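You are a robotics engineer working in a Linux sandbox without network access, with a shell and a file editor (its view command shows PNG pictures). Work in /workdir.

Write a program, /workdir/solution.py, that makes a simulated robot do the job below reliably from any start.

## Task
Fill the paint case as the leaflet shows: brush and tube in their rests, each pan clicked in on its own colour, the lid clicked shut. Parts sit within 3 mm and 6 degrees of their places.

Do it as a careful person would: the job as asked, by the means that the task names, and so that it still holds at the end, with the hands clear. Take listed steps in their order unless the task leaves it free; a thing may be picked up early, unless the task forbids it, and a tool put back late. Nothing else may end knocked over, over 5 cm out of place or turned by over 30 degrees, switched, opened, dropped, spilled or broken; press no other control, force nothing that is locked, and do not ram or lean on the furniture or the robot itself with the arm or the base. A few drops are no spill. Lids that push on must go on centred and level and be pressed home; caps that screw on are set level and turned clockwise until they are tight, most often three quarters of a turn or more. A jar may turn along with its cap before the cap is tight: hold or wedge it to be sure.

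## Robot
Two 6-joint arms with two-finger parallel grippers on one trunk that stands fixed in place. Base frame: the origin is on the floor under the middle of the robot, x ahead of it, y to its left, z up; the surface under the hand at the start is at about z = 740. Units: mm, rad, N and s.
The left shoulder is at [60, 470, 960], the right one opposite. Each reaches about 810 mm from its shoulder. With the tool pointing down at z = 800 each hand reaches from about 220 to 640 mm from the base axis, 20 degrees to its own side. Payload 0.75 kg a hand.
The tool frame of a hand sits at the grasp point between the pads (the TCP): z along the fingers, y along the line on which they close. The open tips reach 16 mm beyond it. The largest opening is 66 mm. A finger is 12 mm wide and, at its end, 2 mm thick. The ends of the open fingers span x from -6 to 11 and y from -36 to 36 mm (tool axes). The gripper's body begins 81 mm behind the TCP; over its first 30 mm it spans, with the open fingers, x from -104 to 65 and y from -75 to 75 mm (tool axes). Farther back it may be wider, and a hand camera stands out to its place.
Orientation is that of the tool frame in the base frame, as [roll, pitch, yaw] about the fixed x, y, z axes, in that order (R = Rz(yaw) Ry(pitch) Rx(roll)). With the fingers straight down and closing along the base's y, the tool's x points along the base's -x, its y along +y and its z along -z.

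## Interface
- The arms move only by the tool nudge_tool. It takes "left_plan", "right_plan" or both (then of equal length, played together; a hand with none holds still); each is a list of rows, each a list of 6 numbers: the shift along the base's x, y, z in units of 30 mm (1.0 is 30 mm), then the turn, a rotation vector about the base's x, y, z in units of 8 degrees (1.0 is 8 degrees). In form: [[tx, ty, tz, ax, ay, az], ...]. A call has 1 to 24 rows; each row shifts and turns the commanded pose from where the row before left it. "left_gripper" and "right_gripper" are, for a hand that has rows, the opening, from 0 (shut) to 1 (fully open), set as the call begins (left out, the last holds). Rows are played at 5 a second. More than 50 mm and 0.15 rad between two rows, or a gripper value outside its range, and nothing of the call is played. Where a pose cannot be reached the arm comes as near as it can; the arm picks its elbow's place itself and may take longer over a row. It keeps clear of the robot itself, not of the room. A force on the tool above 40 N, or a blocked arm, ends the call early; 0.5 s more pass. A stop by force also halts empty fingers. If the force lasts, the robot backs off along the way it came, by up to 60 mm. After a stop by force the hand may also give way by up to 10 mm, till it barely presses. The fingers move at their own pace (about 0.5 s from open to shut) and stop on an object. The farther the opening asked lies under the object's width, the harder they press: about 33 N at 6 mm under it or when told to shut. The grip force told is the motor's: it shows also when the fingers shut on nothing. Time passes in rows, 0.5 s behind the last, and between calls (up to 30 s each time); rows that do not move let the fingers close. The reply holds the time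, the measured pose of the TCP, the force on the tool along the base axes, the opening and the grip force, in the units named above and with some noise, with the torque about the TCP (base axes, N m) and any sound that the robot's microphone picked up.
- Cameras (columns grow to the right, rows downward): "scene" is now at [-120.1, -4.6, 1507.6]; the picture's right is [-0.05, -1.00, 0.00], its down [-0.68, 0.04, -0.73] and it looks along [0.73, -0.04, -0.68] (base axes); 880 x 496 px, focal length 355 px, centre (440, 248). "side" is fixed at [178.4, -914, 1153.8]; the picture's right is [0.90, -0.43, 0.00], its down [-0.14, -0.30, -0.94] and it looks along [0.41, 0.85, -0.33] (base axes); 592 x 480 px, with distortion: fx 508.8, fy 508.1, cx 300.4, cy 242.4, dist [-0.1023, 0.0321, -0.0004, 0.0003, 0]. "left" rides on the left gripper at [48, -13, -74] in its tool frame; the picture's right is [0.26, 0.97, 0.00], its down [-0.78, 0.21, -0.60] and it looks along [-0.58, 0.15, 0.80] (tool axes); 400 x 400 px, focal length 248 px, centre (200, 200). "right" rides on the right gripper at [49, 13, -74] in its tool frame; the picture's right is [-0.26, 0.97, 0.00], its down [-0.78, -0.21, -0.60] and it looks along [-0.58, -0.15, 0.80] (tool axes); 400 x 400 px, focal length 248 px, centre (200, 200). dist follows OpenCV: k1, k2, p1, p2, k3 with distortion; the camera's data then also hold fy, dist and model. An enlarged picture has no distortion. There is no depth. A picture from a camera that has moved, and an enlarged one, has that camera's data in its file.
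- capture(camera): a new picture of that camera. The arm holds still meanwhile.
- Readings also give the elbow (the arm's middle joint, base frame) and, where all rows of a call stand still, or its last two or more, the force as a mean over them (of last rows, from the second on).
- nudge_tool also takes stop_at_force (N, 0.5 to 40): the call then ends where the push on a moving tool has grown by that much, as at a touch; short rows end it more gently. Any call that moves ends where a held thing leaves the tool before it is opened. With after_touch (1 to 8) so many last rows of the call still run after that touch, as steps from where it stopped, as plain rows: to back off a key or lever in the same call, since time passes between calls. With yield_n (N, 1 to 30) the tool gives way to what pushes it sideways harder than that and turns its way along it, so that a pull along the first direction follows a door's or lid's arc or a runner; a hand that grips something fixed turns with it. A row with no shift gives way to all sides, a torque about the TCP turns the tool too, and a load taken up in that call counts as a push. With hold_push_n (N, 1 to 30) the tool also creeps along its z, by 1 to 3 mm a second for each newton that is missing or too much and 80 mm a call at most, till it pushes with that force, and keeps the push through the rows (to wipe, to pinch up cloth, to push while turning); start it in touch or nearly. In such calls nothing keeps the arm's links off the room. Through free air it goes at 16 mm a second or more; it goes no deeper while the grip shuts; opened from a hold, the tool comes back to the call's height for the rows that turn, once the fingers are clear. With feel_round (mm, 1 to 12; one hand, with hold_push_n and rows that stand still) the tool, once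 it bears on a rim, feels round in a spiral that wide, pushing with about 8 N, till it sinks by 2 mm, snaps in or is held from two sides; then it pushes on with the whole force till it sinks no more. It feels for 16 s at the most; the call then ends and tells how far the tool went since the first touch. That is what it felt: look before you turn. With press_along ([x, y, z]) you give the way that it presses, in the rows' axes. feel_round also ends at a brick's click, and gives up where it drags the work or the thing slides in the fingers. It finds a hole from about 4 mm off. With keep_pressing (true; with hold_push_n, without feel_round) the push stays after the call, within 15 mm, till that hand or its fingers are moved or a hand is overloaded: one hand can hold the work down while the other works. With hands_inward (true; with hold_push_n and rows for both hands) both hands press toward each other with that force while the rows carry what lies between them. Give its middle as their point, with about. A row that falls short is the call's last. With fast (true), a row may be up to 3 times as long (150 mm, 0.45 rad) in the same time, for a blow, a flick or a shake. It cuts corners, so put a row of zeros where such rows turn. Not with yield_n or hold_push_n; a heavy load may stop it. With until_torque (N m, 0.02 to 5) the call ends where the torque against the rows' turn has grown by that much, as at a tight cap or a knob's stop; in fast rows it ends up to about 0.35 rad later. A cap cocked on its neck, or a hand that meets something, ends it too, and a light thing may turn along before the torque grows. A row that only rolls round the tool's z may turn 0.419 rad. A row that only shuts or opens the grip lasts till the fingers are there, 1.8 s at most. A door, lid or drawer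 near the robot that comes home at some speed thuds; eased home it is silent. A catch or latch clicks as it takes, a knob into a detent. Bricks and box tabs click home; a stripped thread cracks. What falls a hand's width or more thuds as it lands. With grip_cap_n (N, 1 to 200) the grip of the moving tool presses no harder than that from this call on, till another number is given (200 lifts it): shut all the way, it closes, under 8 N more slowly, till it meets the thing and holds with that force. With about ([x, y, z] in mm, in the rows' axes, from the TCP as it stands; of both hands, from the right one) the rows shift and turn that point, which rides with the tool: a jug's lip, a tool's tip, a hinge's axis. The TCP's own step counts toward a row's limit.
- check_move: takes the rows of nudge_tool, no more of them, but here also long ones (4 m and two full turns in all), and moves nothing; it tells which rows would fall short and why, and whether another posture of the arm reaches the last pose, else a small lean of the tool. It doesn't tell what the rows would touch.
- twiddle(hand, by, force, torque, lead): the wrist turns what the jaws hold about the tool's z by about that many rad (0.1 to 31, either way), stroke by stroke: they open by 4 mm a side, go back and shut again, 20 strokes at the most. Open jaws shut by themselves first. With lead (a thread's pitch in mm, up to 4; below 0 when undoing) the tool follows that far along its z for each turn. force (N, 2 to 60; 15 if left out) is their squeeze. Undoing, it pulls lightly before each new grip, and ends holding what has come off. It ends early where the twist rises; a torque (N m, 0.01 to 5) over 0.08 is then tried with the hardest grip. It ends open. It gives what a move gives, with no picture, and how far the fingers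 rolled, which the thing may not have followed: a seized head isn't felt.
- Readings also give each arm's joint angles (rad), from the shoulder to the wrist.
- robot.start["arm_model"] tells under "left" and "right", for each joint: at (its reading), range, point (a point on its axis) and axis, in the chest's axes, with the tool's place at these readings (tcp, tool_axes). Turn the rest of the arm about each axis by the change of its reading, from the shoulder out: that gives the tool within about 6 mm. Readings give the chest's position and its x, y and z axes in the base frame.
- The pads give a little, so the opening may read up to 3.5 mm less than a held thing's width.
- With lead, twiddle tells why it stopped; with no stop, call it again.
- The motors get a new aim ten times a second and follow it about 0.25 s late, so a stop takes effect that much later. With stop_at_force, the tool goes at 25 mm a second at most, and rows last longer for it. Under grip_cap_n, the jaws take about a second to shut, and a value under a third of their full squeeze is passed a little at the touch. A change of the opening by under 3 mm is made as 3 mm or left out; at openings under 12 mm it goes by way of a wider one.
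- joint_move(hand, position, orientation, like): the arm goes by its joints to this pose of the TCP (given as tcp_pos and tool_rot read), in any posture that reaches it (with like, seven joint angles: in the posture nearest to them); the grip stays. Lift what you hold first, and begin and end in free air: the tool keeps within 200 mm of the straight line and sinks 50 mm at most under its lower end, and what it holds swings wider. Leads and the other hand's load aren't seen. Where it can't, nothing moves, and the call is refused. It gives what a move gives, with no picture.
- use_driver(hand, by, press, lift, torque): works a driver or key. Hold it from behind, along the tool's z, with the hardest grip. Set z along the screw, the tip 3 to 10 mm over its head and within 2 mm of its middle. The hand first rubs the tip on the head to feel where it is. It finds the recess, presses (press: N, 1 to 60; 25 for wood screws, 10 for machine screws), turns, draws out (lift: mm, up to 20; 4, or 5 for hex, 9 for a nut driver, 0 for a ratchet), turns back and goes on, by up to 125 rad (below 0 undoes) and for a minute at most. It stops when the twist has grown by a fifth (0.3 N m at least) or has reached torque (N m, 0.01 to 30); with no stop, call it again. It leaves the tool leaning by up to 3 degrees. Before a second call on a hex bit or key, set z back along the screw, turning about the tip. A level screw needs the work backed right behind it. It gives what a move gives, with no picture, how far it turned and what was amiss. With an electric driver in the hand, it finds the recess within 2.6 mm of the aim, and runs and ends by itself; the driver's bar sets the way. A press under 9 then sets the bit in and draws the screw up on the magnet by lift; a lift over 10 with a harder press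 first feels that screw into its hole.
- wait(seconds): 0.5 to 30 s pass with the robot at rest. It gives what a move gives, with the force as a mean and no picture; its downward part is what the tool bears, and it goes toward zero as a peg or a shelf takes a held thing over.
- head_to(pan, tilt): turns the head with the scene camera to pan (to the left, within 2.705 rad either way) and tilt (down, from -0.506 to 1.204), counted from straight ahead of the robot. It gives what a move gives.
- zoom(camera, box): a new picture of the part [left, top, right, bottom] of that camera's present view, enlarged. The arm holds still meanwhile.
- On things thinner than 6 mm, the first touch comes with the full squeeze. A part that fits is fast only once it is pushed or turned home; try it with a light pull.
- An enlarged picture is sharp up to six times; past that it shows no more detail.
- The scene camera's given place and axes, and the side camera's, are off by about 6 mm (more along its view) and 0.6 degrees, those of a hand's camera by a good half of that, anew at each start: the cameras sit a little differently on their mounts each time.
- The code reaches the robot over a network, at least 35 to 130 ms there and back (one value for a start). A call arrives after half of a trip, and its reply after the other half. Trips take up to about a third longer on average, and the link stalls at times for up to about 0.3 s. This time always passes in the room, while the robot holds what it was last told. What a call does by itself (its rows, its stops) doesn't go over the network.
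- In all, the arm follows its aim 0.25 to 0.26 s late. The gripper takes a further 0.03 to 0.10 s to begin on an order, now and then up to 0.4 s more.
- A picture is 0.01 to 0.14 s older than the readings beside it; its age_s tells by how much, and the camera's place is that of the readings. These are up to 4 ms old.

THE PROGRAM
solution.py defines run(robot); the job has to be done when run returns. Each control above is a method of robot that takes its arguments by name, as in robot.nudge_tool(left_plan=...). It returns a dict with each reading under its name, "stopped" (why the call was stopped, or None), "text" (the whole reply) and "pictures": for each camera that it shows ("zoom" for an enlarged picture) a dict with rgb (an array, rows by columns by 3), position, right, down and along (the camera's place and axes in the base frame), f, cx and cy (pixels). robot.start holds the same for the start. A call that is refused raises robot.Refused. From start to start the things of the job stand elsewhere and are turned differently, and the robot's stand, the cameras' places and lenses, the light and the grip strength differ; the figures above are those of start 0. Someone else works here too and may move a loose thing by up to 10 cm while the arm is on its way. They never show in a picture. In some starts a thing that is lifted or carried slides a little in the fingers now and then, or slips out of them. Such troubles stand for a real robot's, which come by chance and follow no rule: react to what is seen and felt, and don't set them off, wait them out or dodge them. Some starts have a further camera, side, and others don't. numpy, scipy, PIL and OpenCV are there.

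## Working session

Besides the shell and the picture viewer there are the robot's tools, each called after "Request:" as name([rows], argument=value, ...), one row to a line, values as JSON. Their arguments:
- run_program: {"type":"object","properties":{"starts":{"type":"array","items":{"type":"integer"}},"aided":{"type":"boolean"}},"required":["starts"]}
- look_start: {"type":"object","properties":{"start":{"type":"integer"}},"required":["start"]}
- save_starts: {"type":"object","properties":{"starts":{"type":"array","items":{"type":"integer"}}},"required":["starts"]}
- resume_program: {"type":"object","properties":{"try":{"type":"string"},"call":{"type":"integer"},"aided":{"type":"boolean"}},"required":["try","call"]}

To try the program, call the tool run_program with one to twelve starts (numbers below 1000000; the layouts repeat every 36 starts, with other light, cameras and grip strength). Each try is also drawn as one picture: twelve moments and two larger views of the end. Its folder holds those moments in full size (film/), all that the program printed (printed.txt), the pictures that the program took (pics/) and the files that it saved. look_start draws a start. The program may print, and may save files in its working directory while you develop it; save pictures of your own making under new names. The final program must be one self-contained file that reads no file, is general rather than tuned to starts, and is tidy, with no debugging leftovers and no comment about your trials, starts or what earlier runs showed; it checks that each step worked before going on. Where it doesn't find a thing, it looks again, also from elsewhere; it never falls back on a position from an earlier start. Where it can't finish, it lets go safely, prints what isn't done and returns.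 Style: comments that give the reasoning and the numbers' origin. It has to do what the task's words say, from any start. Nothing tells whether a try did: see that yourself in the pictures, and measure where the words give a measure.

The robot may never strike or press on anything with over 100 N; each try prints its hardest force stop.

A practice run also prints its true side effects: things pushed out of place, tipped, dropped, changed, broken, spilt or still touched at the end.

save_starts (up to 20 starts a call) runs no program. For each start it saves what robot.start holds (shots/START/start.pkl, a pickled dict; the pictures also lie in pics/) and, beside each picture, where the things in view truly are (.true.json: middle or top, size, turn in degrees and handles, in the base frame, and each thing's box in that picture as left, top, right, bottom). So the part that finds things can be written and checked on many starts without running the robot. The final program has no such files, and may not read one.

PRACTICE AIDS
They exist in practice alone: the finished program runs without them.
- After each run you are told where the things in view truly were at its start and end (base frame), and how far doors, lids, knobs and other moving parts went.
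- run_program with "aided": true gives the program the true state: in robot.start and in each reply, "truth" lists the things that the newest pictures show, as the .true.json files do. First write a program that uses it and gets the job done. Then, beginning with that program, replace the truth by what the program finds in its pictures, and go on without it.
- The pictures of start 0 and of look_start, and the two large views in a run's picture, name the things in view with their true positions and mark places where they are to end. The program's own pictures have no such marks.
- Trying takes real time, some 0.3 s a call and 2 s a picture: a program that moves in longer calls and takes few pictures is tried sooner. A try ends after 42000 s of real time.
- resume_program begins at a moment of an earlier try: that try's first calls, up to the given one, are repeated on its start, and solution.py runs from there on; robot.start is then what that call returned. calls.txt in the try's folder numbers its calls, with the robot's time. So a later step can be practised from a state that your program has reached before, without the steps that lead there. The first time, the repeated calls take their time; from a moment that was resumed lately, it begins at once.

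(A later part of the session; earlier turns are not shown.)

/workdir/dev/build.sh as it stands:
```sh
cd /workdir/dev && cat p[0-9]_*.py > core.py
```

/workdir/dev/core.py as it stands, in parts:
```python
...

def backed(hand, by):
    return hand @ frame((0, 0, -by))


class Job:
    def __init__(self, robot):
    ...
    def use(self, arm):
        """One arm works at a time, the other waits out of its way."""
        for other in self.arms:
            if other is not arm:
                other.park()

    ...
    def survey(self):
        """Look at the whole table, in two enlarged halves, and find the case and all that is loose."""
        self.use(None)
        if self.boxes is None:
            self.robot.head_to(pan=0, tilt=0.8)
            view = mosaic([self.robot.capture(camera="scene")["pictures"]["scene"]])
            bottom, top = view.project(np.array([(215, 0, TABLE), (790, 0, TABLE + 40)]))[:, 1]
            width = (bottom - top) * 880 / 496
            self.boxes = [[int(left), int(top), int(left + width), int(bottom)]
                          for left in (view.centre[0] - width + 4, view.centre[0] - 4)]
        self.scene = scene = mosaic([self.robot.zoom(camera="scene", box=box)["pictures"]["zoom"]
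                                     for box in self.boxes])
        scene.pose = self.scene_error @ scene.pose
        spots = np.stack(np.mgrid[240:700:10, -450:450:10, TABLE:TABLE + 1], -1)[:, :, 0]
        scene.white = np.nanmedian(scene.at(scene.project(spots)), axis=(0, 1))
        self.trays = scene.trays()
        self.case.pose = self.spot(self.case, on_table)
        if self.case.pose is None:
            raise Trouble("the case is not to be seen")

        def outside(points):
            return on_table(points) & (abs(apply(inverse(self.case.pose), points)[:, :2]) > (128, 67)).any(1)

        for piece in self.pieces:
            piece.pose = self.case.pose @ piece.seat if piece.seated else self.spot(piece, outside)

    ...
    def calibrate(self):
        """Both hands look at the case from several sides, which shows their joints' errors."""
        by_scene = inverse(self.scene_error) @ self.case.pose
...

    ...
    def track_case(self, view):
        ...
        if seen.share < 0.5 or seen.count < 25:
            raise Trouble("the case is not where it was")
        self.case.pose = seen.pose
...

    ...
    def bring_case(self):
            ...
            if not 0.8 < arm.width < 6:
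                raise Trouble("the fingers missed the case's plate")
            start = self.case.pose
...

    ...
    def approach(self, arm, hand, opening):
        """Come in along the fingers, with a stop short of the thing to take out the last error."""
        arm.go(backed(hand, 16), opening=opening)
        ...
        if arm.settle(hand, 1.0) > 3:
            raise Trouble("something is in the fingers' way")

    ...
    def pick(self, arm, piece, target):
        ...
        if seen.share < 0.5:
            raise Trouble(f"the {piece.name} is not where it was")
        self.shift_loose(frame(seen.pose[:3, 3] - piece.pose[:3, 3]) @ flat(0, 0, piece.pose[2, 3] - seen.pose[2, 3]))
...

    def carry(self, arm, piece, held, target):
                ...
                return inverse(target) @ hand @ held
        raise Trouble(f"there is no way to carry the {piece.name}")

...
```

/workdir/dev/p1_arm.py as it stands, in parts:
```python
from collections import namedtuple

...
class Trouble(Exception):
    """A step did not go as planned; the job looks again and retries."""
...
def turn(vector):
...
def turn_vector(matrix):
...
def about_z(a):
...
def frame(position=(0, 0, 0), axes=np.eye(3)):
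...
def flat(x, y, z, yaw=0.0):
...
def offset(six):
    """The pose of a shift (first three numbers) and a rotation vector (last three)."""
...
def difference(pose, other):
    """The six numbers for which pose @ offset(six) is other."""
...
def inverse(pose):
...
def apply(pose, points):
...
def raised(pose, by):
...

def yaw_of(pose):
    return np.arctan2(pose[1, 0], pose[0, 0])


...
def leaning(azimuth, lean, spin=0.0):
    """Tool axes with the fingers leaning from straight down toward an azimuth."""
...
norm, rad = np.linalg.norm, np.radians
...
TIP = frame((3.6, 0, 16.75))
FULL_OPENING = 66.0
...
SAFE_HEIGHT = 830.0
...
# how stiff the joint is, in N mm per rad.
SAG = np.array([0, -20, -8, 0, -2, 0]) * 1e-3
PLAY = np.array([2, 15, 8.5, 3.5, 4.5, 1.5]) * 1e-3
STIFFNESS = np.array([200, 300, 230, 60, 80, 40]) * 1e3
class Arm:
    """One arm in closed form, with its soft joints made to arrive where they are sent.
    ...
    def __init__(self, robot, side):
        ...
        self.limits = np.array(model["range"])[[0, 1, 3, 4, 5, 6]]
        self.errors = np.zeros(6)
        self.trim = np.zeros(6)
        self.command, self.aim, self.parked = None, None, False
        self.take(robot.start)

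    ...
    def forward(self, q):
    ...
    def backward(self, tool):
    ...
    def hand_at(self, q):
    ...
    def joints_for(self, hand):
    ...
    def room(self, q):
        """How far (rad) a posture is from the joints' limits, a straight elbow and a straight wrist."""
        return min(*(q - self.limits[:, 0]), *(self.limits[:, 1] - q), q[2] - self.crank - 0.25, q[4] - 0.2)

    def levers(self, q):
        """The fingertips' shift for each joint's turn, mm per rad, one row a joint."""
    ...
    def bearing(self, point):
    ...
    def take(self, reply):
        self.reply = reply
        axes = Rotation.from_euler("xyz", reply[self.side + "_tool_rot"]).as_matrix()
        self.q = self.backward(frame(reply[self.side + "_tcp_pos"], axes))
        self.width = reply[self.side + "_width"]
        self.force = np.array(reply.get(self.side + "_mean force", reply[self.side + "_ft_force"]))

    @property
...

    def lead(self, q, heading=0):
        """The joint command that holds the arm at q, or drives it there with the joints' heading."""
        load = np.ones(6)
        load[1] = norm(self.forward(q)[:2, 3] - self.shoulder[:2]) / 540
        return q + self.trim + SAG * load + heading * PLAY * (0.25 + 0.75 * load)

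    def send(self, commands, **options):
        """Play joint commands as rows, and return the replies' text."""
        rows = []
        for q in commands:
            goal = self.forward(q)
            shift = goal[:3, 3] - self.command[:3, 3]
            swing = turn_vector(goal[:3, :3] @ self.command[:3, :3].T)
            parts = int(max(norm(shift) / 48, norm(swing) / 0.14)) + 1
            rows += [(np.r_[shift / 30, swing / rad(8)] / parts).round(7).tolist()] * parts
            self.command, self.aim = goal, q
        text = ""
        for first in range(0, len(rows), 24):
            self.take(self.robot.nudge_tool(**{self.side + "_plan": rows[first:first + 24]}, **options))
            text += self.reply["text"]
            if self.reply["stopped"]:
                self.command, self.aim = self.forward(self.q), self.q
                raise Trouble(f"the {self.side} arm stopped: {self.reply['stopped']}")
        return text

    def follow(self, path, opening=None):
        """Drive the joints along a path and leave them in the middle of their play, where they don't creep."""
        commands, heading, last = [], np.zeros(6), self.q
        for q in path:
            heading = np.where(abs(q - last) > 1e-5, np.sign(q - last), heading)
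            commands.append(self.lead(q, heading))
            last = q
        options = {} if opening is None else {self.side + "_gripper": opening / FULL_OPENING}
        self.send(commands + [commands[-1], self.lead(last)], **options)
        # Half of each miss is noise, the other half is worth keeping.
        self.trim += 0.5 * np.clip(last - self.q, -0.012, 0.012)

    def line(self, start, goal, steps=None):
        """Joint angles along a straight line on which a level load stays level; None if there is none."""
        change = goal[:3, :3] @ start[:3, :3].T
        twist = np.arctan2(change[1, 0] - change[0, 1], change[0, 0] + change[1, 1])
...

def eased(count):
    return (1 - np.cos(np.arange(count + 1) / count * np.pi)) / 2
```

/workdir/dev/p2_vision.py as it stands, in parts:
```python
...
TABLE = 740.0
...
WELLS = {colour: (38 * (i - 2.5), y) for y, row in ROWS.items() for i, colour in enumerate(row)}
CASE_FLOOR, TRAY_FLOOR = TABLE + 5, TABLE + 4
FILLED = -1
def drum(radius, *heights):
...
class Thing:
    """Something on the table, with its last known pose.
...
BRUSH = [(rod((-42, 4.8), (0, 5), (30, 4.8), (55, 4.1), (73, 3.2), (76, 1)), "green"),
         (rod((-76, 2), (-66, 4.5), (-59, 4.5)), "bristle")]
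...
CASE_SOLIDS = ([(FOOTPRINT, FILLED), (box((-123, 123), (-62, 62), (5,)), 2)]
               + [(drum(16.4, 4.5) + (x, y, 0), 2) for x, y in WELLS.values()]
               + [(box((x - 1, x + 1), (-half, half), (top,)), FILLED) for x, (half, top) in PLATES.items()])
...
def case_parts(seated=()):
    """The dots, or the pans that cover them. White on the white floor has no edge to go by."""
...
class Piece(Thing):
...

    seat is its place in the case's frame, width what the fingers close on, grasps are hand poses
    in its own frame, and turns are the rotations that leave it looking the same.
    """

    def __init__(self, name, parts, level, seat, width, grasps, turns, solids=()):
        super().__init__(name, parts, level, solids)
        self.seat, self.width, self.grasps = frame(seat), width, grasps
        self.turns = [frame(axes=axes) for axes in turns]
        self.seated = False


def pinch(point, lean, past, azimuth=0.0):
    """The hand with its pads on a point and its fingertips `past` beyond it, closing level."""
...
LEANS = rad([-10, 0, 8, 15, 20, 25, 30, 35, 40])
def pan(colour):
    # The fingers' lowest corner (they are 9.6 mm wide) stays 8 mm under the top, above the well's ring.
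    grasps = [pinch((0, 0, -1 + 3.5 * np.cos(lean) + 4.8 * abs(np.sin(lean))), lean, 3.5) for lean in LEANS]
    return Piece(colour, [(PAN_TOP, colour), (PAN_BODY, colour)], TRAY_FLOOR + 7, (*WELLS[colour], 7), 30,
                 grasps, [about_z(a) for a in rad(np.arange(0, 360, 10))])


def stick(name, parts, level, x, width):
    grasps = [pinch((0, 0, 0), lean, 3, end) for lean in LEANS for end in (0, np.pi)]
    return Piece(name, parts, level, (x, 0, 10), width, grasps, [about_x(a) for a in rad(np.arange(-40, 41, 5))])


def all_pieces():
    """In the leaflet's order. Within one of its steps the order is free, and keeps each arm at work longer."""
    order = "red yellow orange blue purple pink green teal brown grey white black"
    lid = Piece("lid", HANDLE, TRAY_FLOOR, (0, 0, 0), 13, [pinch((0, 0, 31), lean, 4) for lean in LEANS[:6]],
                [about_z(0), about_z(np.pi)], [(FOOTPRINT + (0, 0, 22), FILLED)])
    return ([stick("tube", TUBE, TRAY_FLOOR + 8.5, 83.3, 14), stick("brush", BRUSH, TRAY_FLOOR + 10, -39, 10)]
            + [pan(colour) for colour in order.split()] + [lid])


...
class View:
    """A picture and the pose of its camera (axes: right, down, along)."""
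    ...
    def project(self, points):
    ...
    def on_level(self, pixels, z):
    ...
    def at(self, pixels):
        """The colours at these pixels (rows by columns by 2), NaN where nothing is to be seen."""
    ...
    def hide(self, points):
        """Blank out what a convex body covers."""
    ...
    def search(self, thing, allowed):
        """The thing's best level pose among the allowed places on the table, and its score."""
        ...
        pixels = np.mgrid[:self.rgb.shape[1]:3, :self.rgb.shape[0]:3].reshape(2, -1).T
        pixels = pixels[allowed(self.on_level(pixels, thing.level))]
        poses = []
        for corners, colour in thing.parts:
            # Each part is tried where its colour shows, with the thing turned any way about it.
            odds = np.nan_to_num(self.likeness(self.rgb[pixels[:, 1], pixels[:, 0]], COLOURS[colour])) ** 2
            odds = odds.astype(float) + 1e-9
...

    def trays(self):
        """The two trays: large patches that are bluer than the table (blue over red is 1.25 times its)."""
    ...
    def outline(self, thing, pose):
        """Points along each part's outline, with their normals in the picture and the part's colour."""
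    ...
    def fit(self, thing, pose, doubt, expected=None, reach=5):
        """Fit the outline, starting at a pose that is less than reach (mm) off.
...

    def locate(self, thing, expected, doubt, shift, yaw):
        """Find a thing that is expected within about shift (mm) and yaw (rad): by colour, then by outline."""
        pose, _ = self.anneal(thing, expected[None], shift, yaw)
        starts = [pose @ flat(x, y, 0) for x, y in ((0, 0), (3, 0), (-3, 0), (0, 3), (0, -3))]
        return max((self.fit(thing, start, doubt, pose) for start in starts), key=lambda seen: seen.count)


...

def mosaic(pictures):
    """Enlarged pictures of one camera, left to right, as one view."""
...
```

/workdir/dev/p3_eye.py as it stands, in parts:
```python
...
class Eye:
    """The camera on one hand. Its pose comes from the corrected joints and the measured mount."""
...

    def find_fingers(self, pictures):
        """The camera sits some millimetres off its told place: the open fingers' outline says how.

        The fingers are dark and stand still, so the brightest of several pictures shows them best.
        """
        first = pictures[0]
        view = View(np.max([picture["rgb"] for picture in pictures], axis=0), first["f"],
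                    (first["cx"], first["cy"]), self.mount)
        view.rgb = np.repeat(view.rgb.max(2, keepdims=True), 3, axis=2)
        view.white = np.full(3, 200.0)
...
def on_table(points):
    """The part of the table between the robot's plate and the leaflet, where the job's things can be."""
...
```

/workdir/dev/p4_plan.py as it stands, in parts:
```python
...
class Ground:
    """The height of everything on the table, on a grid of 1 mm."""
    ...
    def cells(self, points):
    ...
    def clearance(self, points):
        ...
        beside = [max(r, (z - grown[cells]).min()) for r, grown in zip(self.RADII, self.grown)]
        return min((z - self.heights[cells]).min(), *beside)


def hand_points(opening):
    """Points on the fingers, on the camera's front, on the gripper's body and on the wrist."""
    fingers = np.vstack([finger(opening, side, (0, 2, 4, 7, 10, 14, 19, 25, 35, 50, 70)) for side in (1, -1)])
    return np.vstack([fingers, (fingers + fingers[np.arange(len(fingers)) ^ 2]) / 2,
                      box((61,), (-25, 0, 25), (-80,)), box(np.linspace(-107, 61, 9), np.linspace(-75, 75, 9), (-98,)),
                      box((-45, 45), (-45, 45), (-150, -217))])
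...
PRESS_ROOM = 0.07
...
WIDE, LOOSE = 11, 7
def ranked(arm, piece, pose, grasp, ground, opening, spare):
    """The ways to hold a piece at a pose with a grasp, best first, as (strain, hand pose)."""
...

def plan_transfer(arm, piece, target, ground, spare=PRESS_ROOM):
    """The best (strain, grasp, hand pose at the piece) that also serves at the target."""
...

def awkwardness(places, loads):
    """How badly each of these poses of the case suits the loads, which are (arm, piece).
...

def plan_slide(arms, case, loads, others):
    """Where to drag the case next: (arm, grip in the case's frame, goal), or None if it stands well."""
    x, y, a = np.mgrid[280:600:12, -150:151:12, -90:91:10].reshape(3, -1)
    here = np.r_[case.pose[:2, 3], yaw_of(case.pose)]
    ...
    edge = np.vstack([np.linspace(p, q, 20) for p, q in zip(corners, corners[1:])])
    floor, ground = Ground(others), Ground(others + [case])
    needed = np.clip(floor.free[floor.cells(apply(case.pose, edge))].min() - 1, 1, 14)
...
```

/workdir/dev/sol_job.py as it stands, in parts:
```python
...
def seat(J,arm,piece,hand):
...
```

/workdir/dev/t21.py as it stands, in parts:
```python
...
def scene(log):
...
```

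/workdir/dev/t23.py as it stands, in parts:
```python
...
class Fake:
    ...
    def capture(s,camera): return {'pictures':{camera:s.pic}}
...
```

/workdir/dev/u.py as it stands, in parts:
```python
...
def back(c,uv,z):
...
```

View /workdir/pics/a.png

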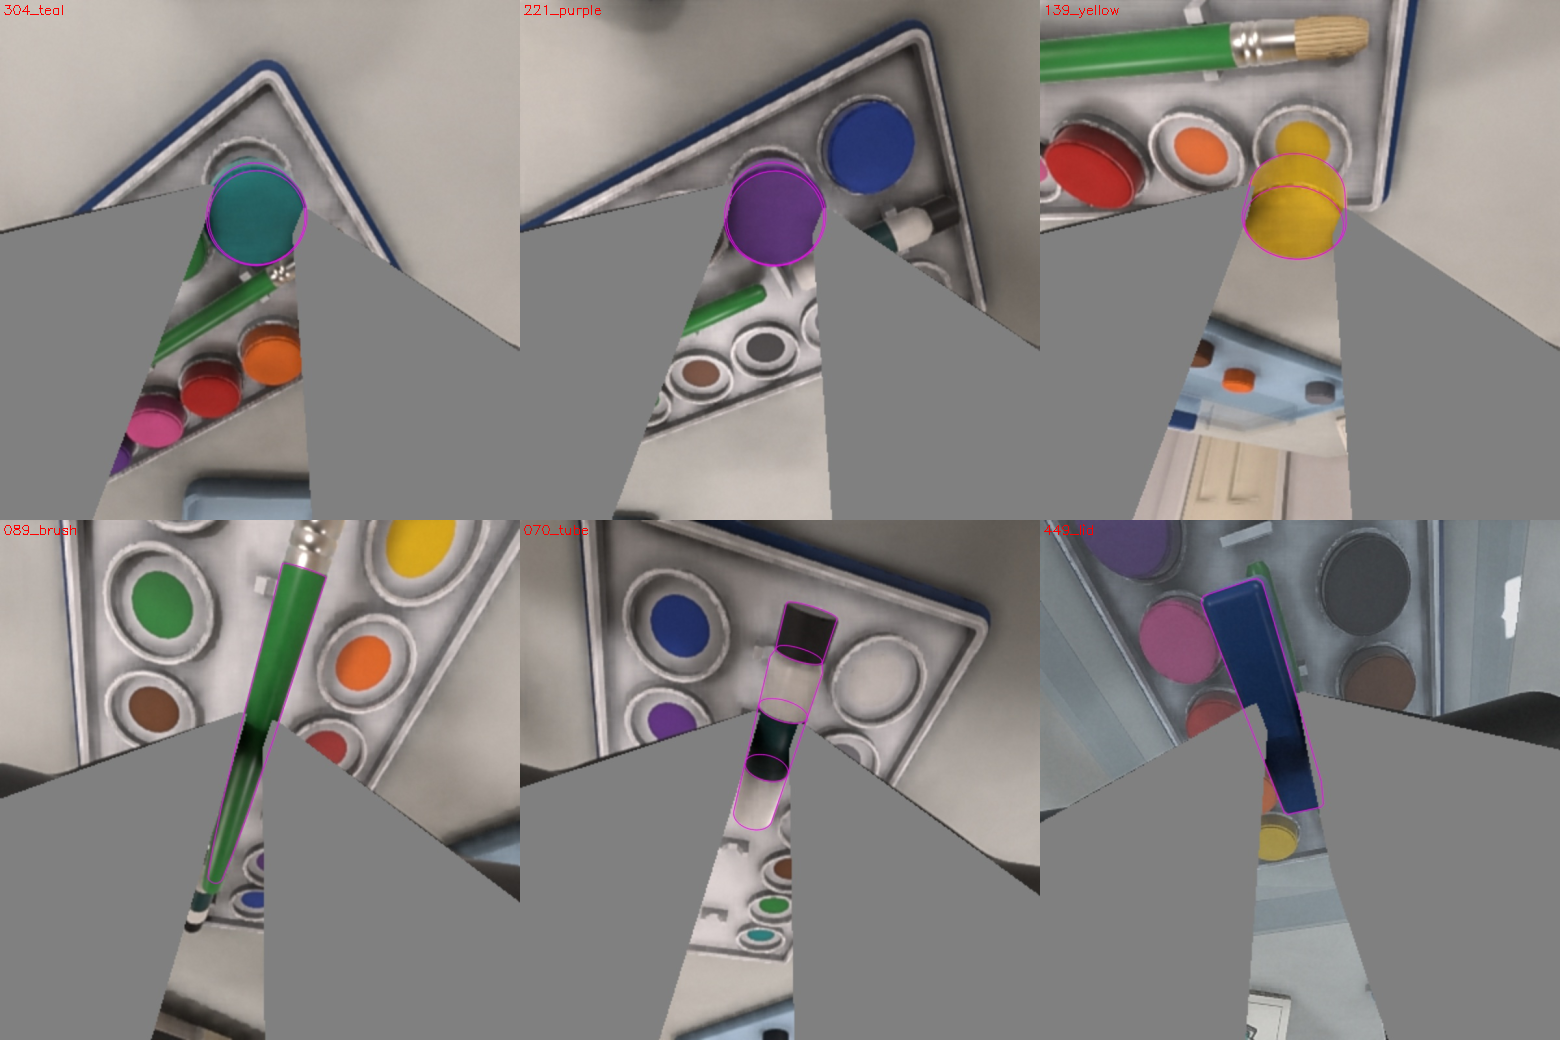

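```bash
cd /workdir && cp -r dev dev_v1 && python - <<'EOF'
import re
p='dev/p1_arm.py'; s=open(p).read()
s=s.replace("SAG = np.array([0, -20, -8, 0, -2, 0]) * 1e-3\nPLAY = np.array([2, 15, 8.5, 3.5, 4.5, 1.5]) * 1e-3","SAG = np.array([0, -20, -6.5, 0, -3, 0]) * 1e-3\nPLAY = np.array([1.7, 14, 6.5, 2, 2, 2.5]) * 1e-3")
s=s.replace("""        self.errors = np.zeros(6)
        self.trim = np.zeros(6)
        self.command, self.aim, self.parked = None, None, False
""","""        # The elbow and the wrist are kept bent, away from where the arm would change its posture.
        self.limits[2, 0], self.limits[4, 0] = self.crank + 0.2, 0.2
        self.errors = np.zeros(6)
        self.command, self.aim, self.parked = None, None, False
        self.load, self.held, self.clicked = None, None, False
""")
s=s.replace('''        """How far (rad) a posture is from the joints' limits, a straight elbow and a straight wrist."""
        return min(*(q - self.limits[:, 0]), *(self.limits[:, 1] - q), q[2] - self.crank - 0.25, q[4] - 0.2)
''','''        """How far (rad) a posture, or the worst of a path, is from the joints' limits."""
        return min((q - self.limits[:, 0]).min(), (self.limits[:, 1] - q).min())
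''')
s=s.replace('''        self.force = np.array(reply.get(self.side + "_mean force", reply[self.side + "_ft_force"]))
''','''        # A catch snaps as it takes, and pops as it lets go again.
        for sound in re.findall("snap|click|pop", " ".join(re.findall("heard:.*", reply["text"]))):
            self.clicked = sound != "pop"
''')
s=s.replace("from collections import namedtuple","import re\nfrom collections import namedtuple")
s=s.replace("        self.reply = reply\n","")
a=s.index("    def lead(self"); b=s.index("def eased")
s=s[:a]+'''    def lead(self, q, heading=0):
        """The joint command that holds the arm at q, or drives it there with the joints' heading."""
        load = np.ones(6)
        load[1] = norm(self.forward(q)[:2, 3] - self.shoulder[:2]) / 540
        return q + SAG * load + heading * PLAY * (0.25 + 0.75 * load)

    def send(self, commands, **options):
        """Play joint commands as rows. Rows are relative, so the commanded pose is kept count of."""
        rows = []
        for q in np.clip(commands, *self.limits.T):
            goal = self.forward(q)
            shift = goal[:3, 3] - self.command[:3, 3]
            swing = turn_vector(goal[:3, :3] @ self.command[:3, :3].T)
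            parts = int(max(norm(shift) / 48, norm(swing) / 0.14)) + 1
            rows += [(np.r_[shift / 30, swing / rad(8)] / parts).round(7).tolist()] * parts
            self.command, self.aim = goal, q
        self.parked = False
        for first in range(0, len(rows), 24):
            reply = self.robot.nudge_tool(**{self.side + "_plan": rows[first:first + 24]}, **options)
            self.take(reply)
            if reply["stopped"]:
                self.command, self.aim = self.forward(self.q), self.q
                raise Trouble(f"the {self.side} arm stopped: {reply['stopped']}")

    def follow(self, path, opening=None):
        """Drive the joints along a path and leave them in the middle of their play, where they don't creep."""
        commands, heading, last = [], np.zeros(6), self.q
        for q in path:
            heading = np.where(abs(q - last) > 1e-5, np.sign(q - last), heading)
            commands.append(self.lead(q, heading))
            last = q
        options = {} if opening is None else {self.side + "_gripper": opening / FULL_OPENING}
        self.send(commands + [commands[-1], self.lead(last)], **options)

    def line(self, start, goal, long_way=False):
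        """Joint angles along a straight line on which a level load stays level."""
        change = goal[:3, :3] @ start[:3, :3].T
        yaw = np.arctan2(change[1, 0] - change[0, 1], change[0, 0] + change[1, 1])
        swing = turn_vector(about_z(-yaw) @ change)
        yaw -= long_way * np.copysign(2 * np.pi, yaw)
        shift = goal[:3, 3] - start[:3, 3]
        count = int(max(norm(shift) / 20, (abs(yaw) + norm(swing)) / 0.08)) + 4
        hands = [frame(start[:3, 3] + t * shift, about_z(t * yaw) @ turn(t * swing) @ start[:3, :3])
                 for t in eased(count)]
        return np.unwrap([self.joints_for(hand) for hand in hands], axis=0)[1:]

    def go(self, *hands, opening=None):
        """Straight lines through the given hand poses."""
        self.follow(np.vstack([self.line(*ends) for ends in zip((self.hand,) + hands, hands)]), opening)

    def settle(self, hand, within):
        """Correct what a move has left over, and return the distance that remains."""
        for _ in range(3):
            if norm(self.hand[:3, 3] - hand[:3, 3]) > within:
                self.follow([self.joints_for(hand)])
        return norm(self.hand[:3, 3] - hand[:3, 3])

    def swing(self, hand, opening=None):
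        """Take the empty hand to a pose by the joints, up and over everything on the table."""
        stops = [raised(pose, max(0, SAFE_HEIGHT - pose[2, 3])) for pose in (self.hand, hand)] + [hand]
        path = [self.q]
        for stop in stops:
            change = self.joints_for(stop) - path[-1]
            count = max(norm(stop[:3, 3] - self.hand_at(path[-1])[:3, 3]) / 26, abs(change).max() / 0.1)
            if count > 0.01:
                path += list(path[-1] + eased(int(count) + 3)[1:, None] * change)
        self.follow(path, opening)

    def grip(self, opening, force=200):
        """Move the fingers alone."""
        self.send([self.aim] * 3, **{self.side + "_gripper": opening / FULL_OPENING}, grip_cap_n=force)

    def press(self, hand, force):
        """Press straight down at a hand pose: the command leads each joint by its torque over its stiffness."""
        q = self.joints_for(hand)
        give = self.levers(q) @ (0, 0, -force) / STIFFNESS
        self.send([self.lead(q, np.tanh(give / 0.01)) + give] * 2)

    def jump(self, q):
        """An absolute move in free air, after which the commanded pose is known for sure."""
        tool, side = self.forward(q), np.sign(self.shoulder[1])
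        self.take(self.robot.joint_move(hand=self.side, position=tool[:3, 3].tolist(),
                                        orientation=Rotation.from_matrix(tool[:3, :3]).as_euler("xyz").tolist(),
                                        like=np.insert(q * (side, 1, 1, side, 1, side), 2, 0).tolist()))
        self.command, self.aim = tool, q

    def park(self):
        """Out of the scene camera's view and of the other arm's way."""
        if not self.parked:
            if self.command is not None:
                self.swing(raised(self.hand, max(0, 900 - self.hand[2, 3])))
            self.jump(self.backward(frame((250, 450 * np.sign(self.shoulder[1]), 1020), leaning(0, 0))))
            self.parked = True


'''+s[b:]
s=s.replace('''def yaw_of(pose):''','''def backed(hand, by):
    return hand @ frame((0, 0, -by))


def yaw_of(pose):''')
open(p,'w').write(s)

p='dev/p2_vision.py'; s=open(p).read()
s=s.replace("CASE_FLOOR, TRAY_FLOOR = TABLE + 5, TABLE + 4","CASE_FLOOR, TRAY_FLOOR = TABLE + 6, TABLE + 4")
s=s.replace('''    seat is its place in the case's frame, width what the fingers close on, grasps are hand poses
    in its own frame, and turns are the rotations that leave it looking the same.
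    """

    def __init__(self, name, parts, level, seat, width, grasps, turns, solids=()):
        super().__init__(name, parts, level, solids)
        self.seat, self.width, self.grasps = frame(seat), width, grasps
        self.turns = [frame(axes=axes) for axes in turns]
        self.seated = False
''','''    seat is its place in the case's frame, size is (length, the width that the fingers close on,
    the height of its frame over its underside), grasps are hand poses in its own frame, and turns
    are the rotations that leave it looking the same.
    """

    def __init__(self, name, parts, level, seat, size, grasps, turns, solids=()):
        super().__init__(name, parts, level, solids)
        self.seat, self.grasps = frame(seat), grasps
        self.length, self.width, self.depth = size
        self.turns = [frame(axes=axes) for axes in turns]
        self.clicks = name not in ("tube", "brush")
        self.seated = False
''')
s=s.replace('''stays 8 mm under the top, above the well's ring.
    grasps = [pinch((0, 0, -1 + 3.5''','''stays 6.5 mm under the top, 3 mm over the well's ring.
    grasps = [pinch((0, 0, 0.5 + 3.5''')
s=s.replace('''TRAY_FLOOR + 7, (*WELLS[colour], 7), 30,
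                 grasps,''','''TRAY_FLOOR + 7, (*WELLS[colour], 7),
                 (30, 30, 7), grasps,''')
s=s.replace('''def stick(name, parts, level, x, width):''','''def stick(name, parts, level, x, size):''')
s=s.replace("(x, 0, 10), width, grasps","(x, 0, 9), size, grasps")
s=s.replace('''TRAY_FLOOR, (0, 0, 0), 13, [pinch((0, 0, 31), lean, 4) for lean in LEANS[:6]],
''','''TRAY_FLOOR, (0, 0, 0), (256, 13, 0),
                [pinch((0, 0, 31), lean, 4) for lean in LEANS[:6]],
''')
s=s.replace('''83.3, 14), stick("brush", BRUSH, TRAY_FLOOR + 10, -39, 10)]
''','''83.3, (66, 14, 7)),
             stick("brush", BRUSH, TRAY_FLOOR + 10, -39, (152, 10, 5))]
''')
s=s.replace('''        starts = [pose @ flat(x, y, 0) for x, y in ((0, 0), (3, 0), (-3, 0), (0, 3), (0, -3))]
''','''        steps = [step for step in np.diag(np.minimum(doubt, (3, 3, 0, 0.25, 0.25, 0))) if step.max() > 0.1]
        starts = [pose] + [pose @ offset(sign * step) for step in steps for sign in (1, -1)]
''')
open(p,'w').write(s)

p='dev/p4_plan.py'; s=open(p).read()
s=s.replace('''        return min((z - self.heights[cells]).min(), *beside)
''','''        return min((z - self.heights[cells]).min(), *beside)

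    def highest(self, start, goal, width):
        """The top of the things in a lane between two poses. None of them stands over 50 mm high."""
        lane = np.zeros(self.SIZE, np.uint8)
        cv2.line(lane, *(np.ravel(self.cells(pose[:3, 3]))[::-1].tolist() for pose in (start, goal)), 1, width)
        return self.heights[(lane > 0) & (self.heights < TABLE + 100)].max()
''')
a=s.index("def plan_transfer"); b=s.index("def awkwardness")
s=s[:a]+'''Move = namedtuple("Move", "strain arm grasp hand target")


def plan_transfer(arm, piece, start, target, ground):
    """The best move with a grasp that serves both where the piece lies and at the target."""
    best = Move(np.inf, arm, None, None, target)
    for grasp in piece.grasps:
        takes = ranked(arm, piece, start, grasp, ground, piece.width + WIDE, 0.02)
        if takes and takes[0][0] < best.strain:
            puts = ranked(arm, piece, target, grasp, ground, piece.width + LOOSE, PRESS_ROOM)
            if puts and takes[0][0] + puts[0][0] < best.strain:
                best = Move(takes[0][0] + puts[0][0], arm, grasp, takes[0][1], target)
    return best


def stopovers(arm, piece, ground):
    """Poses of the piece at the freest place on the bare table in front of an arm."""
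    spots = box(range(290, 400, 10), np.sign(arm.shoulder[1]) * np.arange(150, 400, 10), (TABLE + piece.depth,))
    free = np.minimum(ground.free[ground.cells(spots)], piece.length / 2 + 35)
    return [flat(*spots[free.argmax()], yaw) for yaw in rad(np.arange(0, 360, 30)) if free.max() > piece.length / 2]


def plan_move(arms, piece, seat, ground):
    """The best move to the seat. Where no grasp suits both ends, the piece is laid down on the way."""
    moves = [plan_transfer(arm, piece, piece.pose, seat, ground) for arm in arms]
    if min(move.strain for move in moves) > 20:
        arm = nearest(arms, piece.pose)
        for stop in stopovers(arm, piece, ground):
            move = plan_transfer(arm, piece, piece.pose, stop, ground)
            if move.grasp is not None:
                moves.append(move._replace(strain=move.strain + plan_transfer(arm, piece, stop, seat, ground).strain + 5))
    move = min(moves, key=lambda move: move.strain)
    if move.strain == np.inf:
        raise Trouble(f"there is no way to take the {piece.name}")
    return move


def nearest(arms, pose):
    return min(arms, key=lambda arm: norm(arm.shoulder - pose[:3, 3]))


'''+s[b:]
s=s.replace('''def plan_slide(arms, case, loads, others):
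    """Where to drag the case next: (arm, grip in the case's frame, goal), or None if it stands well."""
''','''def plan_slide(arms, case, trays, pieces):
    """Where to drag the case next: (arm, grip in the case's frame, goal), or None if it stands well."""
    loose = [piece for piece in pieces if piece.pose is not None and not piece.seated]
    loads = [(nearest(arms, piece.pose), piece) for piece in loose]
''')
s=s.replace("floor, ground = Ground(others), Ground(others + [case])","floor, ground = Ground(trays + loose), Ground(trays + pieces + [case])")
open(p,'w').write(s)
EOF
cat > dev/p5_job.py <<'EOF'


# ---------------------------------------------------------------- the job

# How far the six numbers of a pose may be off (mm, rad): for a thing that lies level at a known
# height, for one seen from the calibrated arm, for one that has fallen, for one between the fingers,
# and for one that has slid there.
LEVEL = (10, 10, 0.1, 0.001, 0.001, 0.2)
LYING = (10, 10, 1.0, 0.004, 0.004, 0.2)
FALLEN = (10, 10, 6, 0.3, 0.3, 0.2)
HELD = (2, 0.5, 0.8, 0.005, 0.005, 0.01)
SLID = (5, 0.5, 5, 0.01, 0.2, 0.01)

# So many troubles in a row, with no piece put in between them, end the job.
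PATIENCE = 8


class Job:
    def __init__(self, robot):
        self.robot = robot
        self.arms = [Arm(robot, side) for side in ("left", "right")]
        self.eyes = {arm: Eye(arm) for arm in self.arms}
        self.case = Thing("case", case_parts(), CASE_FLOOR, CASE_SOLIDS)
        self.pieces = all_pieces()
        self.trays = []
        self.scene, self.boxes, self.scene_error = None, None, np.eye(4)
        self.sightings, self.places = [], []
        self.setbacks = 0

    def things(self):
        return self.trays + self.pieces + [self.case]

    def seat_of(self, piece):
        return self.case.pose @ piece.seat

    def use(self, arm):
        """One arm works at a time, the other waits out of its way."""
        for other in self.arms:
            if other is not arm:
                other.park()

    def look(self, arm):
        return self.eyes[arm].look(self.scene)

    # -- finding things

    def outside(self, points):
        return on_table(points) & (abs(apply(inverse(self.case.pose), points)[:, :2]) > (128, 67)).any(1)

    def survey(self):
        """Look at the whole table, in two enlarged halves, and find the case and all that is loose."""
        self.use(None)
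        if self.boxes is None:
            self.robot.head_to(pan=0, tilt=0.8)
            view = mosaic([self.robot.capture(camera="scene")["pictures"]["scene"]])
            bottom, top = view.project(np.array([(215, 0, TABLE), (790, 0, TABLE + 40)]))[:, 1]
            width = (bottom - top) * 880 / 496
            self.boxes = [[int(left), int(top), int(left + width), int(bottom)]
                          for left in (view.centre[0] - width + 4, view.centre[0] - 4)]
        self.scene = scene = mosaic([self.robot.zoom(camera="scene", box=box)["pictures"]["zoom"]
                                     for box in self.boxes])
        scene.pose = self.scene_error @ scene.pose
        spots = np.stack(np.mgrid[240:700:10, -450:450:10, TABLE:TABLE + 1], -1)[:, :, 0]
        scene.white = np.nanmedian(scene.at(scene.project(spots)), axis=(0, 1))
        self.trays = scene.trays()
        pose = scene.spot(self.case, on_table, LEVEL)
        self.place_case(self.hunt(self.case, [on_table]) if pose is None else pose)
        for piece in self.pieces:
            if not piece.seated:
                piece.pose = scene.spot(piece, self.outside, LEVEL)

    def hunt(self, thing, regions):
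        """Look for a thing with the hands' cameras, over the case first and then all over the table."""
        spots = [] if self.case.pose is None else [self.case.pose @ flat(x, 0, 0) for x in (-60, 60)]
        spots += [flat(x, y, TABLE) for y in (300, 0, -300) for x in (570, 350)]
        views = []
        for spot in spots:
            arm = nearest(self.arms, spot)
            self.use(arm)
            arm.swing(self.viewpoint(arm, spot, 170), FULL_OPENING)
            views.append(self.look(arm))
            pose = views[-1].spot(thing, regions[0], FALLEN)
            if pose is not None:
                return pose
        for region in regions[1:]:
            for view in views:
                pose = view.spot(thing, region, FALLEN)
                if pose is not None:
                    return pose
        raise Trouble(f"the {thing.name} is not to be seen")

    def viewpoint(self, arm, pose, distance, lean=5, spin=0, aside=0):
        """A hand pose that shows a place above the fingers; it leans more where reach is short."""
        for more in range(0, 60, 3):
            axes = leaning(arm.bearing(pose[:3, 3]) + rad(aside), rad(lean + more), rad(spin))
            hand = frame(pose[:3, 3], axes) @ frame((0.2 * distance - 25, 0, -distance - more))
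            if arm.room(arm.joints_for(hand)) > 0.07 and hand[2, 3] > TABLE + 60:
                return hand
        raise Trouble("a place is too far away to look at")

    def calibrate(self):
        """Both hands look at the case from several sides, which shows their joints' errors."""
        by_scene = inverse(self.scene_error) @ self.case.pose
        sightings, places = list(self.sightings), self.places + [(*by_scene[:2, 3], yaw_of(by_scene))]
        for arm in self.arms:
            self.use(arm)
            for way in (200, 5, 0, 0), (150, 25, 60, 15), (170, 15, -60, -15):
                arm.swing(self.viewpoint(arm, self.case.pose, *way), FULL_OPENING)
                view = self.look(arm)
                pose, _ = view.search(self.case, lambda points: norm(points - self.case.pose[:3, 3], axis=1) < 190)
                seen = view.fit(self.case, pose, (30, 30, 15, 0.1, 0.1, 0.1), reach=8)
                if seen.share > 0.7 and seen.count > 60:
                    sightings.append((self.eyes[arm], arm.q, len(places) - 1,
                                      seen._replace(pose=inverse(view.pose) @ seen.pose)))
                    self.place_case(calibrate(list(self.eyes.values()), sightings, places)[0][-1])
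        if len(sightings) < len(self.sightings) + 5 or calibrate(list(self.eyes.values()), sightings, places)[1] > 3.5:
            self.sightings, self.places = [], []
            raise Trouble("the hands' views of the case do not agree")
        self.sightings, self.places = sightings, places
        self.shift_loose(self.case.pose @ inverse(self.scene_error @ by_scene), self.case.pose, np.inf)
        self.scene_error = self.case.pose @ inverse(by_scene)

    def shift_loose(self, change, middle, radius):
        """Where the scene camera is wrong about one thing, it is as wrong about its neighbours."""
        for thing in self.trays + [piece for piece in self.pieces if not piece.seated]:
            if thing.pose is not None and norm(thing.pose[:3, 3] - middle[:3, 3]) < radius:
                thing.pose = change @ thing.pose

    def place_case(self, pose):
        self.case.pose = pose
        for piece in self.pieces:
            if piece.seated:
                piece.pose = self.seat_of(piece)

    def track_case(self, view):
        seen = view.locate(self.case, self.case.pose, LYING, 4, 0.02)
        if seen.share < 0.5 or seen.count < 25:
            raise Trouble("the case is not where it was")
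        self.place_case(seen.pose)

    def sight(self, view, piece, expected, doubts, shift, yaw):
        """A piece's pose. The freer of two fits is believed only if it explains a sixth more of the outline."""
        calm, upset = (view.locate(piece, expected, doubt, shift, yaw) for doubt in doubts)
        seen = upset if upset.count > 1.17 * calm.count else calm
        if seen.share < 0.4 or seen.count < 25:
            raise Trouble(f"the {piece.name} is not where it was")
        return seen.pose

    # -- the case

    def bring_case(self):
        """Drag the case by one of its plates to where both arms reach all its wells. Returns whether it did."""
        for drags in range(3):
            plan = plan_slide(self.arms, self.case, self.trays, self.pieces)
            if plan is None:
                return drags > 0
            arm, grip, goal = plan
            self.use(arm)
            arm.swing(backed(self.case.pose @ grip, 50), FULL_OPENING)
            self.track_case(self.look(arm))
            self.approach(arm, self.case.pose @ grip, 14)
            arm.grip(0)
            if not 0.8 < arm.width < 6:
                raise Trouble("the fingers missed the case's plate")
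            start, angle = self.case.pose, difference(self.case.pose, goal)[5]
            shift = goal[:3, 3] - start[:3, 3]
            arm.follow([arm.joints_for(frame(t * shift) @ start @ flat(0, 0, 1, t * angle) @ grip)
                        for t in eased(int(max(norm(shift) / 10, abs(angle) / 0.05)) + 4)])
            self.place_case(goal)
            self.let_go(arm, 14)
            self.track_case(self.look(arm))
        return True

    # -- handling

    def approach(self, arm, hand, opening):
        """Come in along the fingers, with a stop short of the thing to take out the last error."""
        arm.go(backed(hand, 16), opening=opening)
        arm.settle(backed(hand, 16), 1.5)
        arm.go(hand)
        if arm.settle(hand, 1.3) > 3:
            raise Trouble("something is in the fingers' way")

    def let_go(self, arm, opening):
        arm.load = None
        arm.grip(min(opening, FULL_OPENING))
        arm.go(backed(arm.hand, 50))

    def pick(self, piece):
        """Look at the piece from near, and grip it. Returns the move that the grasp is meant for."""
        move = plan_move(self.arms, piece, self.seat_of(piece), Ground(self.things(), piece))
        arm = move.arm
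        self.use(arm)
        arm.swing(backed(move.hand, 50), piece.width + 30)
        pose = self.sight(self.look(arm), piece, piece.pose, (LYING, FALLEN), 8, 0.05)
        shift = (pose - piece.pose)[:3, 3] * (1, 1, 0)
        if norm(shift) < 10:
            self.shift_loose(frame(shift), pose, 300)
        piece.pose = pose
        move = plan_move([arm], piece, self.seat_of(piece), Ground(self.things(), piece))
        if norm(difference(arm.hand, move.hand)[3:]) > 0.3:
            arm.swing(backed(move.hand, 50))
        self.approach(arm, move.hand, piece.width + WIDE)
        # The thin tube and the brush get a light grip; the others have to be pressed home by it.
        arm.grip(0, 200 if piece.clicks else 14)
        arm.load, arm.clicked = piece, False
        arm.held = frame(apply(inverse(arm.hand), move.hand[:3, 3]) * (1, 0, 1)) @ inverse(move.grasp)
        self.check_grip(arm)
        return move

    def check_grip(self, arm):
        """The pads give, so the opening reads up to 3.5 mm under the width."""
        piece = arm.load
        if abs(arm.width - piece.width + 1.5) > 3:
            arm.load = None
            raise Trouble(f"the {piece.name} is not between the fingers")

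    def carry(self, arm, target):
        """Take the load over a target, low, so that it doesn't fall far if it slips.

        Returns the turn of the load, of those that leave it the same, which suits the arm best.
        """
        piece, here = arm.load, arm.hand @ arm.held
        ground = Ground(self.things(), piece)
        height = max(ground.highest(here, target, piece.length + 30), CASE_FLOOR + 14) + 12 + piece.depth
        up = raised(arm.hand, height - here[2, 3])
        for _, hand in ranked(arm, piece, target, inverse(arm.held), ground, piece.width + LOOSE, 0.03):
            for long_way in False, True:
                path = arm.line(up, raised(hand, height - target[2, 3]), long_way)
                if arm.room(path) > -0.02:
                    arm.follow(np.vstack([arm.line(arm.hand, up), path]))
                    self.check_grip(arm)
                    return inverse(target) @ hand @ arm.held
        raise Trouble(f"there is no way to carry the {piece.name}")

    def set_down(self, arm, target):
        piece = arm.load
        same = self.carry(arm, target)
        arm.go(raised(target @ same @ inverse(arm.held), 1))
        piece.pose, piece.level = target, target[2, 3]
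        self.let_go(arm, piece.width + LOOSE)

    def aim(self, arm):
        """Bring the load over its seat, where one picture shows both. Returns the hand pose that seats it."""
        piece = arm.load
        same = self.carry(arm, self.seat_of(piece))
        view = self.look(arm)
        if piece.name in WELLS:
            # The dot under the pan has its colour, and would pass for a part of it.
            view.hide(apply(self.seat_of(piece), drum(12, -7)))
        pose = self.sight(view, piece, arm.hand @ arm.held, (HELD, SLID), 1.5, 0.005)
        arm.held = inverse(arm.hand) @ pose
        for corners, _ in piece.parts:
            view.hide(apply(pose, corners))
        self.track_case(view)
        return self.seat_of(piece) @ same @ inverse(arm.held)

    def lower(self, arm, hand):
        """Lower the load into its seat, and press it till it clicks. Returns whether it is in."""
        arm.go(raised(hand, 9))
        arm.settle(raised(hand, 9), 0.9)
        if not arm.load.clicks:
            arm.go(raised(hand, 0.8))
            return True
        arm.go(raised(hand, 2))
        # In small steps: pressing on after the click can lever the catch open again. A piece that
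        # has gone in waits about 2 mm over its seat, one that sits on the rim 5 mm or more.
        for force in 3, 7, 11, 14, 17, 20, 23, 26, 29:
            arm.press(hand, force)
            if arm.clicked or force > 3 and arm.hand[2, 3] > hand[2, 3] + 3.5:
                break
        arm.follow([arm.q])
        return arm.clicked

    def put_in(self, piece):
        """Move a piece into the case, or to a place from which it can go there."""
        if piece.pose is None or self.setbacks > 1:
            piece.pose = self.hunt(piece, [self.outside, on_table])
        move = self.pick(piece)
        arm = move.arm
        if not np.allclose(move.target, self.seat_of(piece)):
            return self.set_down(arm, move.target)
        if not any(self.lower(arm, self.aim(arm)) for _ in range(4)):
            raise Trouble(f"the {piece.name} does not click in")
        self.leave(arm)
        if not piece.clicks:
            self.inspect(arm, piece)

    def leave(self, arm):
        """Let go of the load in its seat."""
        piece = arm.load
        self.record(piece, True)
        self.let_go(arm, piece.width + LOOSE)
        if piece.clicks and not arm.clicked:
            self.record(piece, False)

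    def record(self, piece, seated):
        piece.seated, piece.pose = seated, self.seat_of(piece)
        self.case.parts = case_parts([piece.name for piece in self.pieces if piece.seated])

    def inspect(self, arm, piece):
        """Nothing clicks under the tube and the brush, so they are measured, with a third of the limits to spare."""
        view = self.look(arm)
        self.track_case(view)
        self.record(piece, False)
        pose = self.sight(view, piece, self.seat_of(piece), (LYING, FALLEN), 3, 0.03)
        miss = difference(self.seat_of(piece), pose)
        if norm(miss[:2]) < 2 and norm(miss[4:]) < rad(4):
            self.record(piece, True)
        else:
            piece.pose = pose

    def empty_hands(self):
        """Leave a load that has clicked in, lay any other back where it came from, and draw back."""
        for arm in self.arms:
            piece = arm.load
            if piece is not None and arm.clicked:
                self.leave(arm)
            elif piece is not None:
                self.check_grip(arm)
                arm.go(raised(arm.hand, 20))
                arm.jump(arm.lead(arm.q))
                self.set_down(arm, piece.pose)
            elif arm.command is not None and not arm.parked:
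                self.let_go(arm, arm.width + LOOSE)

    # -- the whole job

    def get_ready(self):
        self.empty_hands()
        self.survey()
        if self.setbacks == PATIENCE // 2:
            self.sightings, self.places = [], []
        if not self.sightings:
            for eye in self.eyes.values():
                eye.find_fingers()
            self.calibrate()
        if self.bring_case():
            self.survey()
            self.calibrate()

    def fill(self):
        """Put the pieces in, in the leaflet's order."""
        rounds = 0
        while not all(piece.seated for piece in self.pieces):
            piece = next(piece for piece in self.pieces if not piece.seated)
            if piece.name == "lid" and not self.sticks_in_place():
                continue
            self.put_in(piece)
            rounds = 0 if piece.seated else rounds + 1
            if piece.seated:
                self.setbacks = 0
            elif rounds > 4:
                raise Trouble(f"the {piece.name} does not stay in its place")

    def sticks_in_place(self):
        """The last chance to see whether the tube or the brush has been knocked."""
        arm = nearest(self.arms, self.case.pose)
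        self.use(arm)
        for piece in self.pieces[:2]:
            arm.swing(self.viewpoint(arm, piece.pose, 110), FULL_OPENING)
            self.inspect(arm, piece)
        return all(piece.seated for piece in self.pieces[:2])

    def finish(self):
        self.empty_hands()
        self.use(None)

    def attempt(self, *steps):
        try:
            for step in steps:
                step()
            return True
        except (Trouble, self.robot.Refused) as trouble:
            print(f"Setback: {trouble}.")
            self.setbacks += 1
            return False

    def run(self):
        while self.setbacks < PATIENCE and not self.attempt(self.get_ready, self.fill):
            pass
        any(self.attempt(self.finish) for _ in range(3))
        left = [piece.name for piece in self.pieces if not piece.seated]
        print("Not in place: " + ", ".join(left) + "." if left else "The case is filled and shut.")


def run(robot):
    Job(robot).run()
EOF
python - <<'EOF'
p='/workdir/dev/p2_vision.py'; s=open(p).read()
s=s.replace('''    def locate(self, thing, expected''','''    def spot(self, thing, allowed, doubt):
        """The pose of a thing that may be anywhere among the allowed places, or None."""
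        pose, score = self.search(thing, allowed)
        seen = self.fit(thing, pose, doubt)
        return seen.pose if score > 0.3 and seen.share > 0.45 else None

    def locate(self, thing, expected''')
s=s.replace('''        pixels = pixels[allowed(self.on_level(pixels, thing.level))]
        poses = []
''','''        pixels = pixels[allowed(self.on_level(pixels, thing.level))]
        if not len(pixels):
            return flat(0, 0, thing.level), 0
        poses = []
''')
open(p,'w').write(s)
p='/workdir/dev/p3_eye.py'; s=open(p).read()
s=s.replace('''    def find_fingers(self, pictures):''','''    def find_fingers(self):''')
s=s.replace('''        first = pictures[0]
        view = View(np.max([picture["rgb"] for picture in pictures], axis=0), first["f"],
                    (first["cx"], first["cy"]), self.mount)
''','''        if self.arm.width < FULL_OPENING - 1:
            self.arm.grip(FULL_OPENING)
        first, second = (reply["pictures"][self.arm.side]
                         for reply in (self.arm.robot.start, self.arm.robot.capture(camera=self.arm.side)))
        self.mount = inverse(TIP) @ self.told
        view = View(np.maximum(first["rgb"], second["rgb"]), first["f"], (first["cx"], first["cy"]), self.mount)
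''').replace("the brightest of several pictures","the brighter of two pictures")
open(p,'w').write(s)
EOF
sh dev/build.sh; python - <<'EOF'
import pickle
st=pickle.load(open('/workdir/shots/0/start.pkl','rb')); print(st.keys()); print(st['text'][:200] if 'text' in st else None); print(st['arm_model']['left']['range'])
import glob
print(sorted(set(round(pickle.load(open(f,'rb'))['left_width']) for f in glob.glob('/workdir/shots/*/start.pkl'))))
EOF
```

```text
dict_keys(['stopped', 'text', 'time_s', 'left_tcp_pos', 'left_tool_rot', 'left_ft_force', 'left_wrist_torque', 'left_width', 'left_grip_force', 'left_joint angles', 'left_elbow', 'right_tcp_pos', 'right_tool_rot', 'right_ft_force', 'right_wrist_torque', 'right_width', 'right_grip_force', 'right_joint angles', 'right_elbow', 'chest position', 'chest axes', 'head pan, tilt', 'pictures', 'arm_model'])
time_s: 0.0
left_tcp_pos: [321.7, 144.4, 1024.6]
left_tool_rot: [3.13, -0.012, 3.138]
left_ft_force: [-0.2, 0.4, 0.3]
left_wrist_torque: [0.0, 0.0, 0.01]
left_width: 66.1
left_grip_force: 0.0
left_joi
[[-3.05433, 3.05433], [-1.81514, 1.22173], [0.0, 0.0], [0.03491, 3.10669], [-3.05433, 3.05433], [-1.8326, 2.19911], [-3.05433, 3.05433]]
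[66]
```

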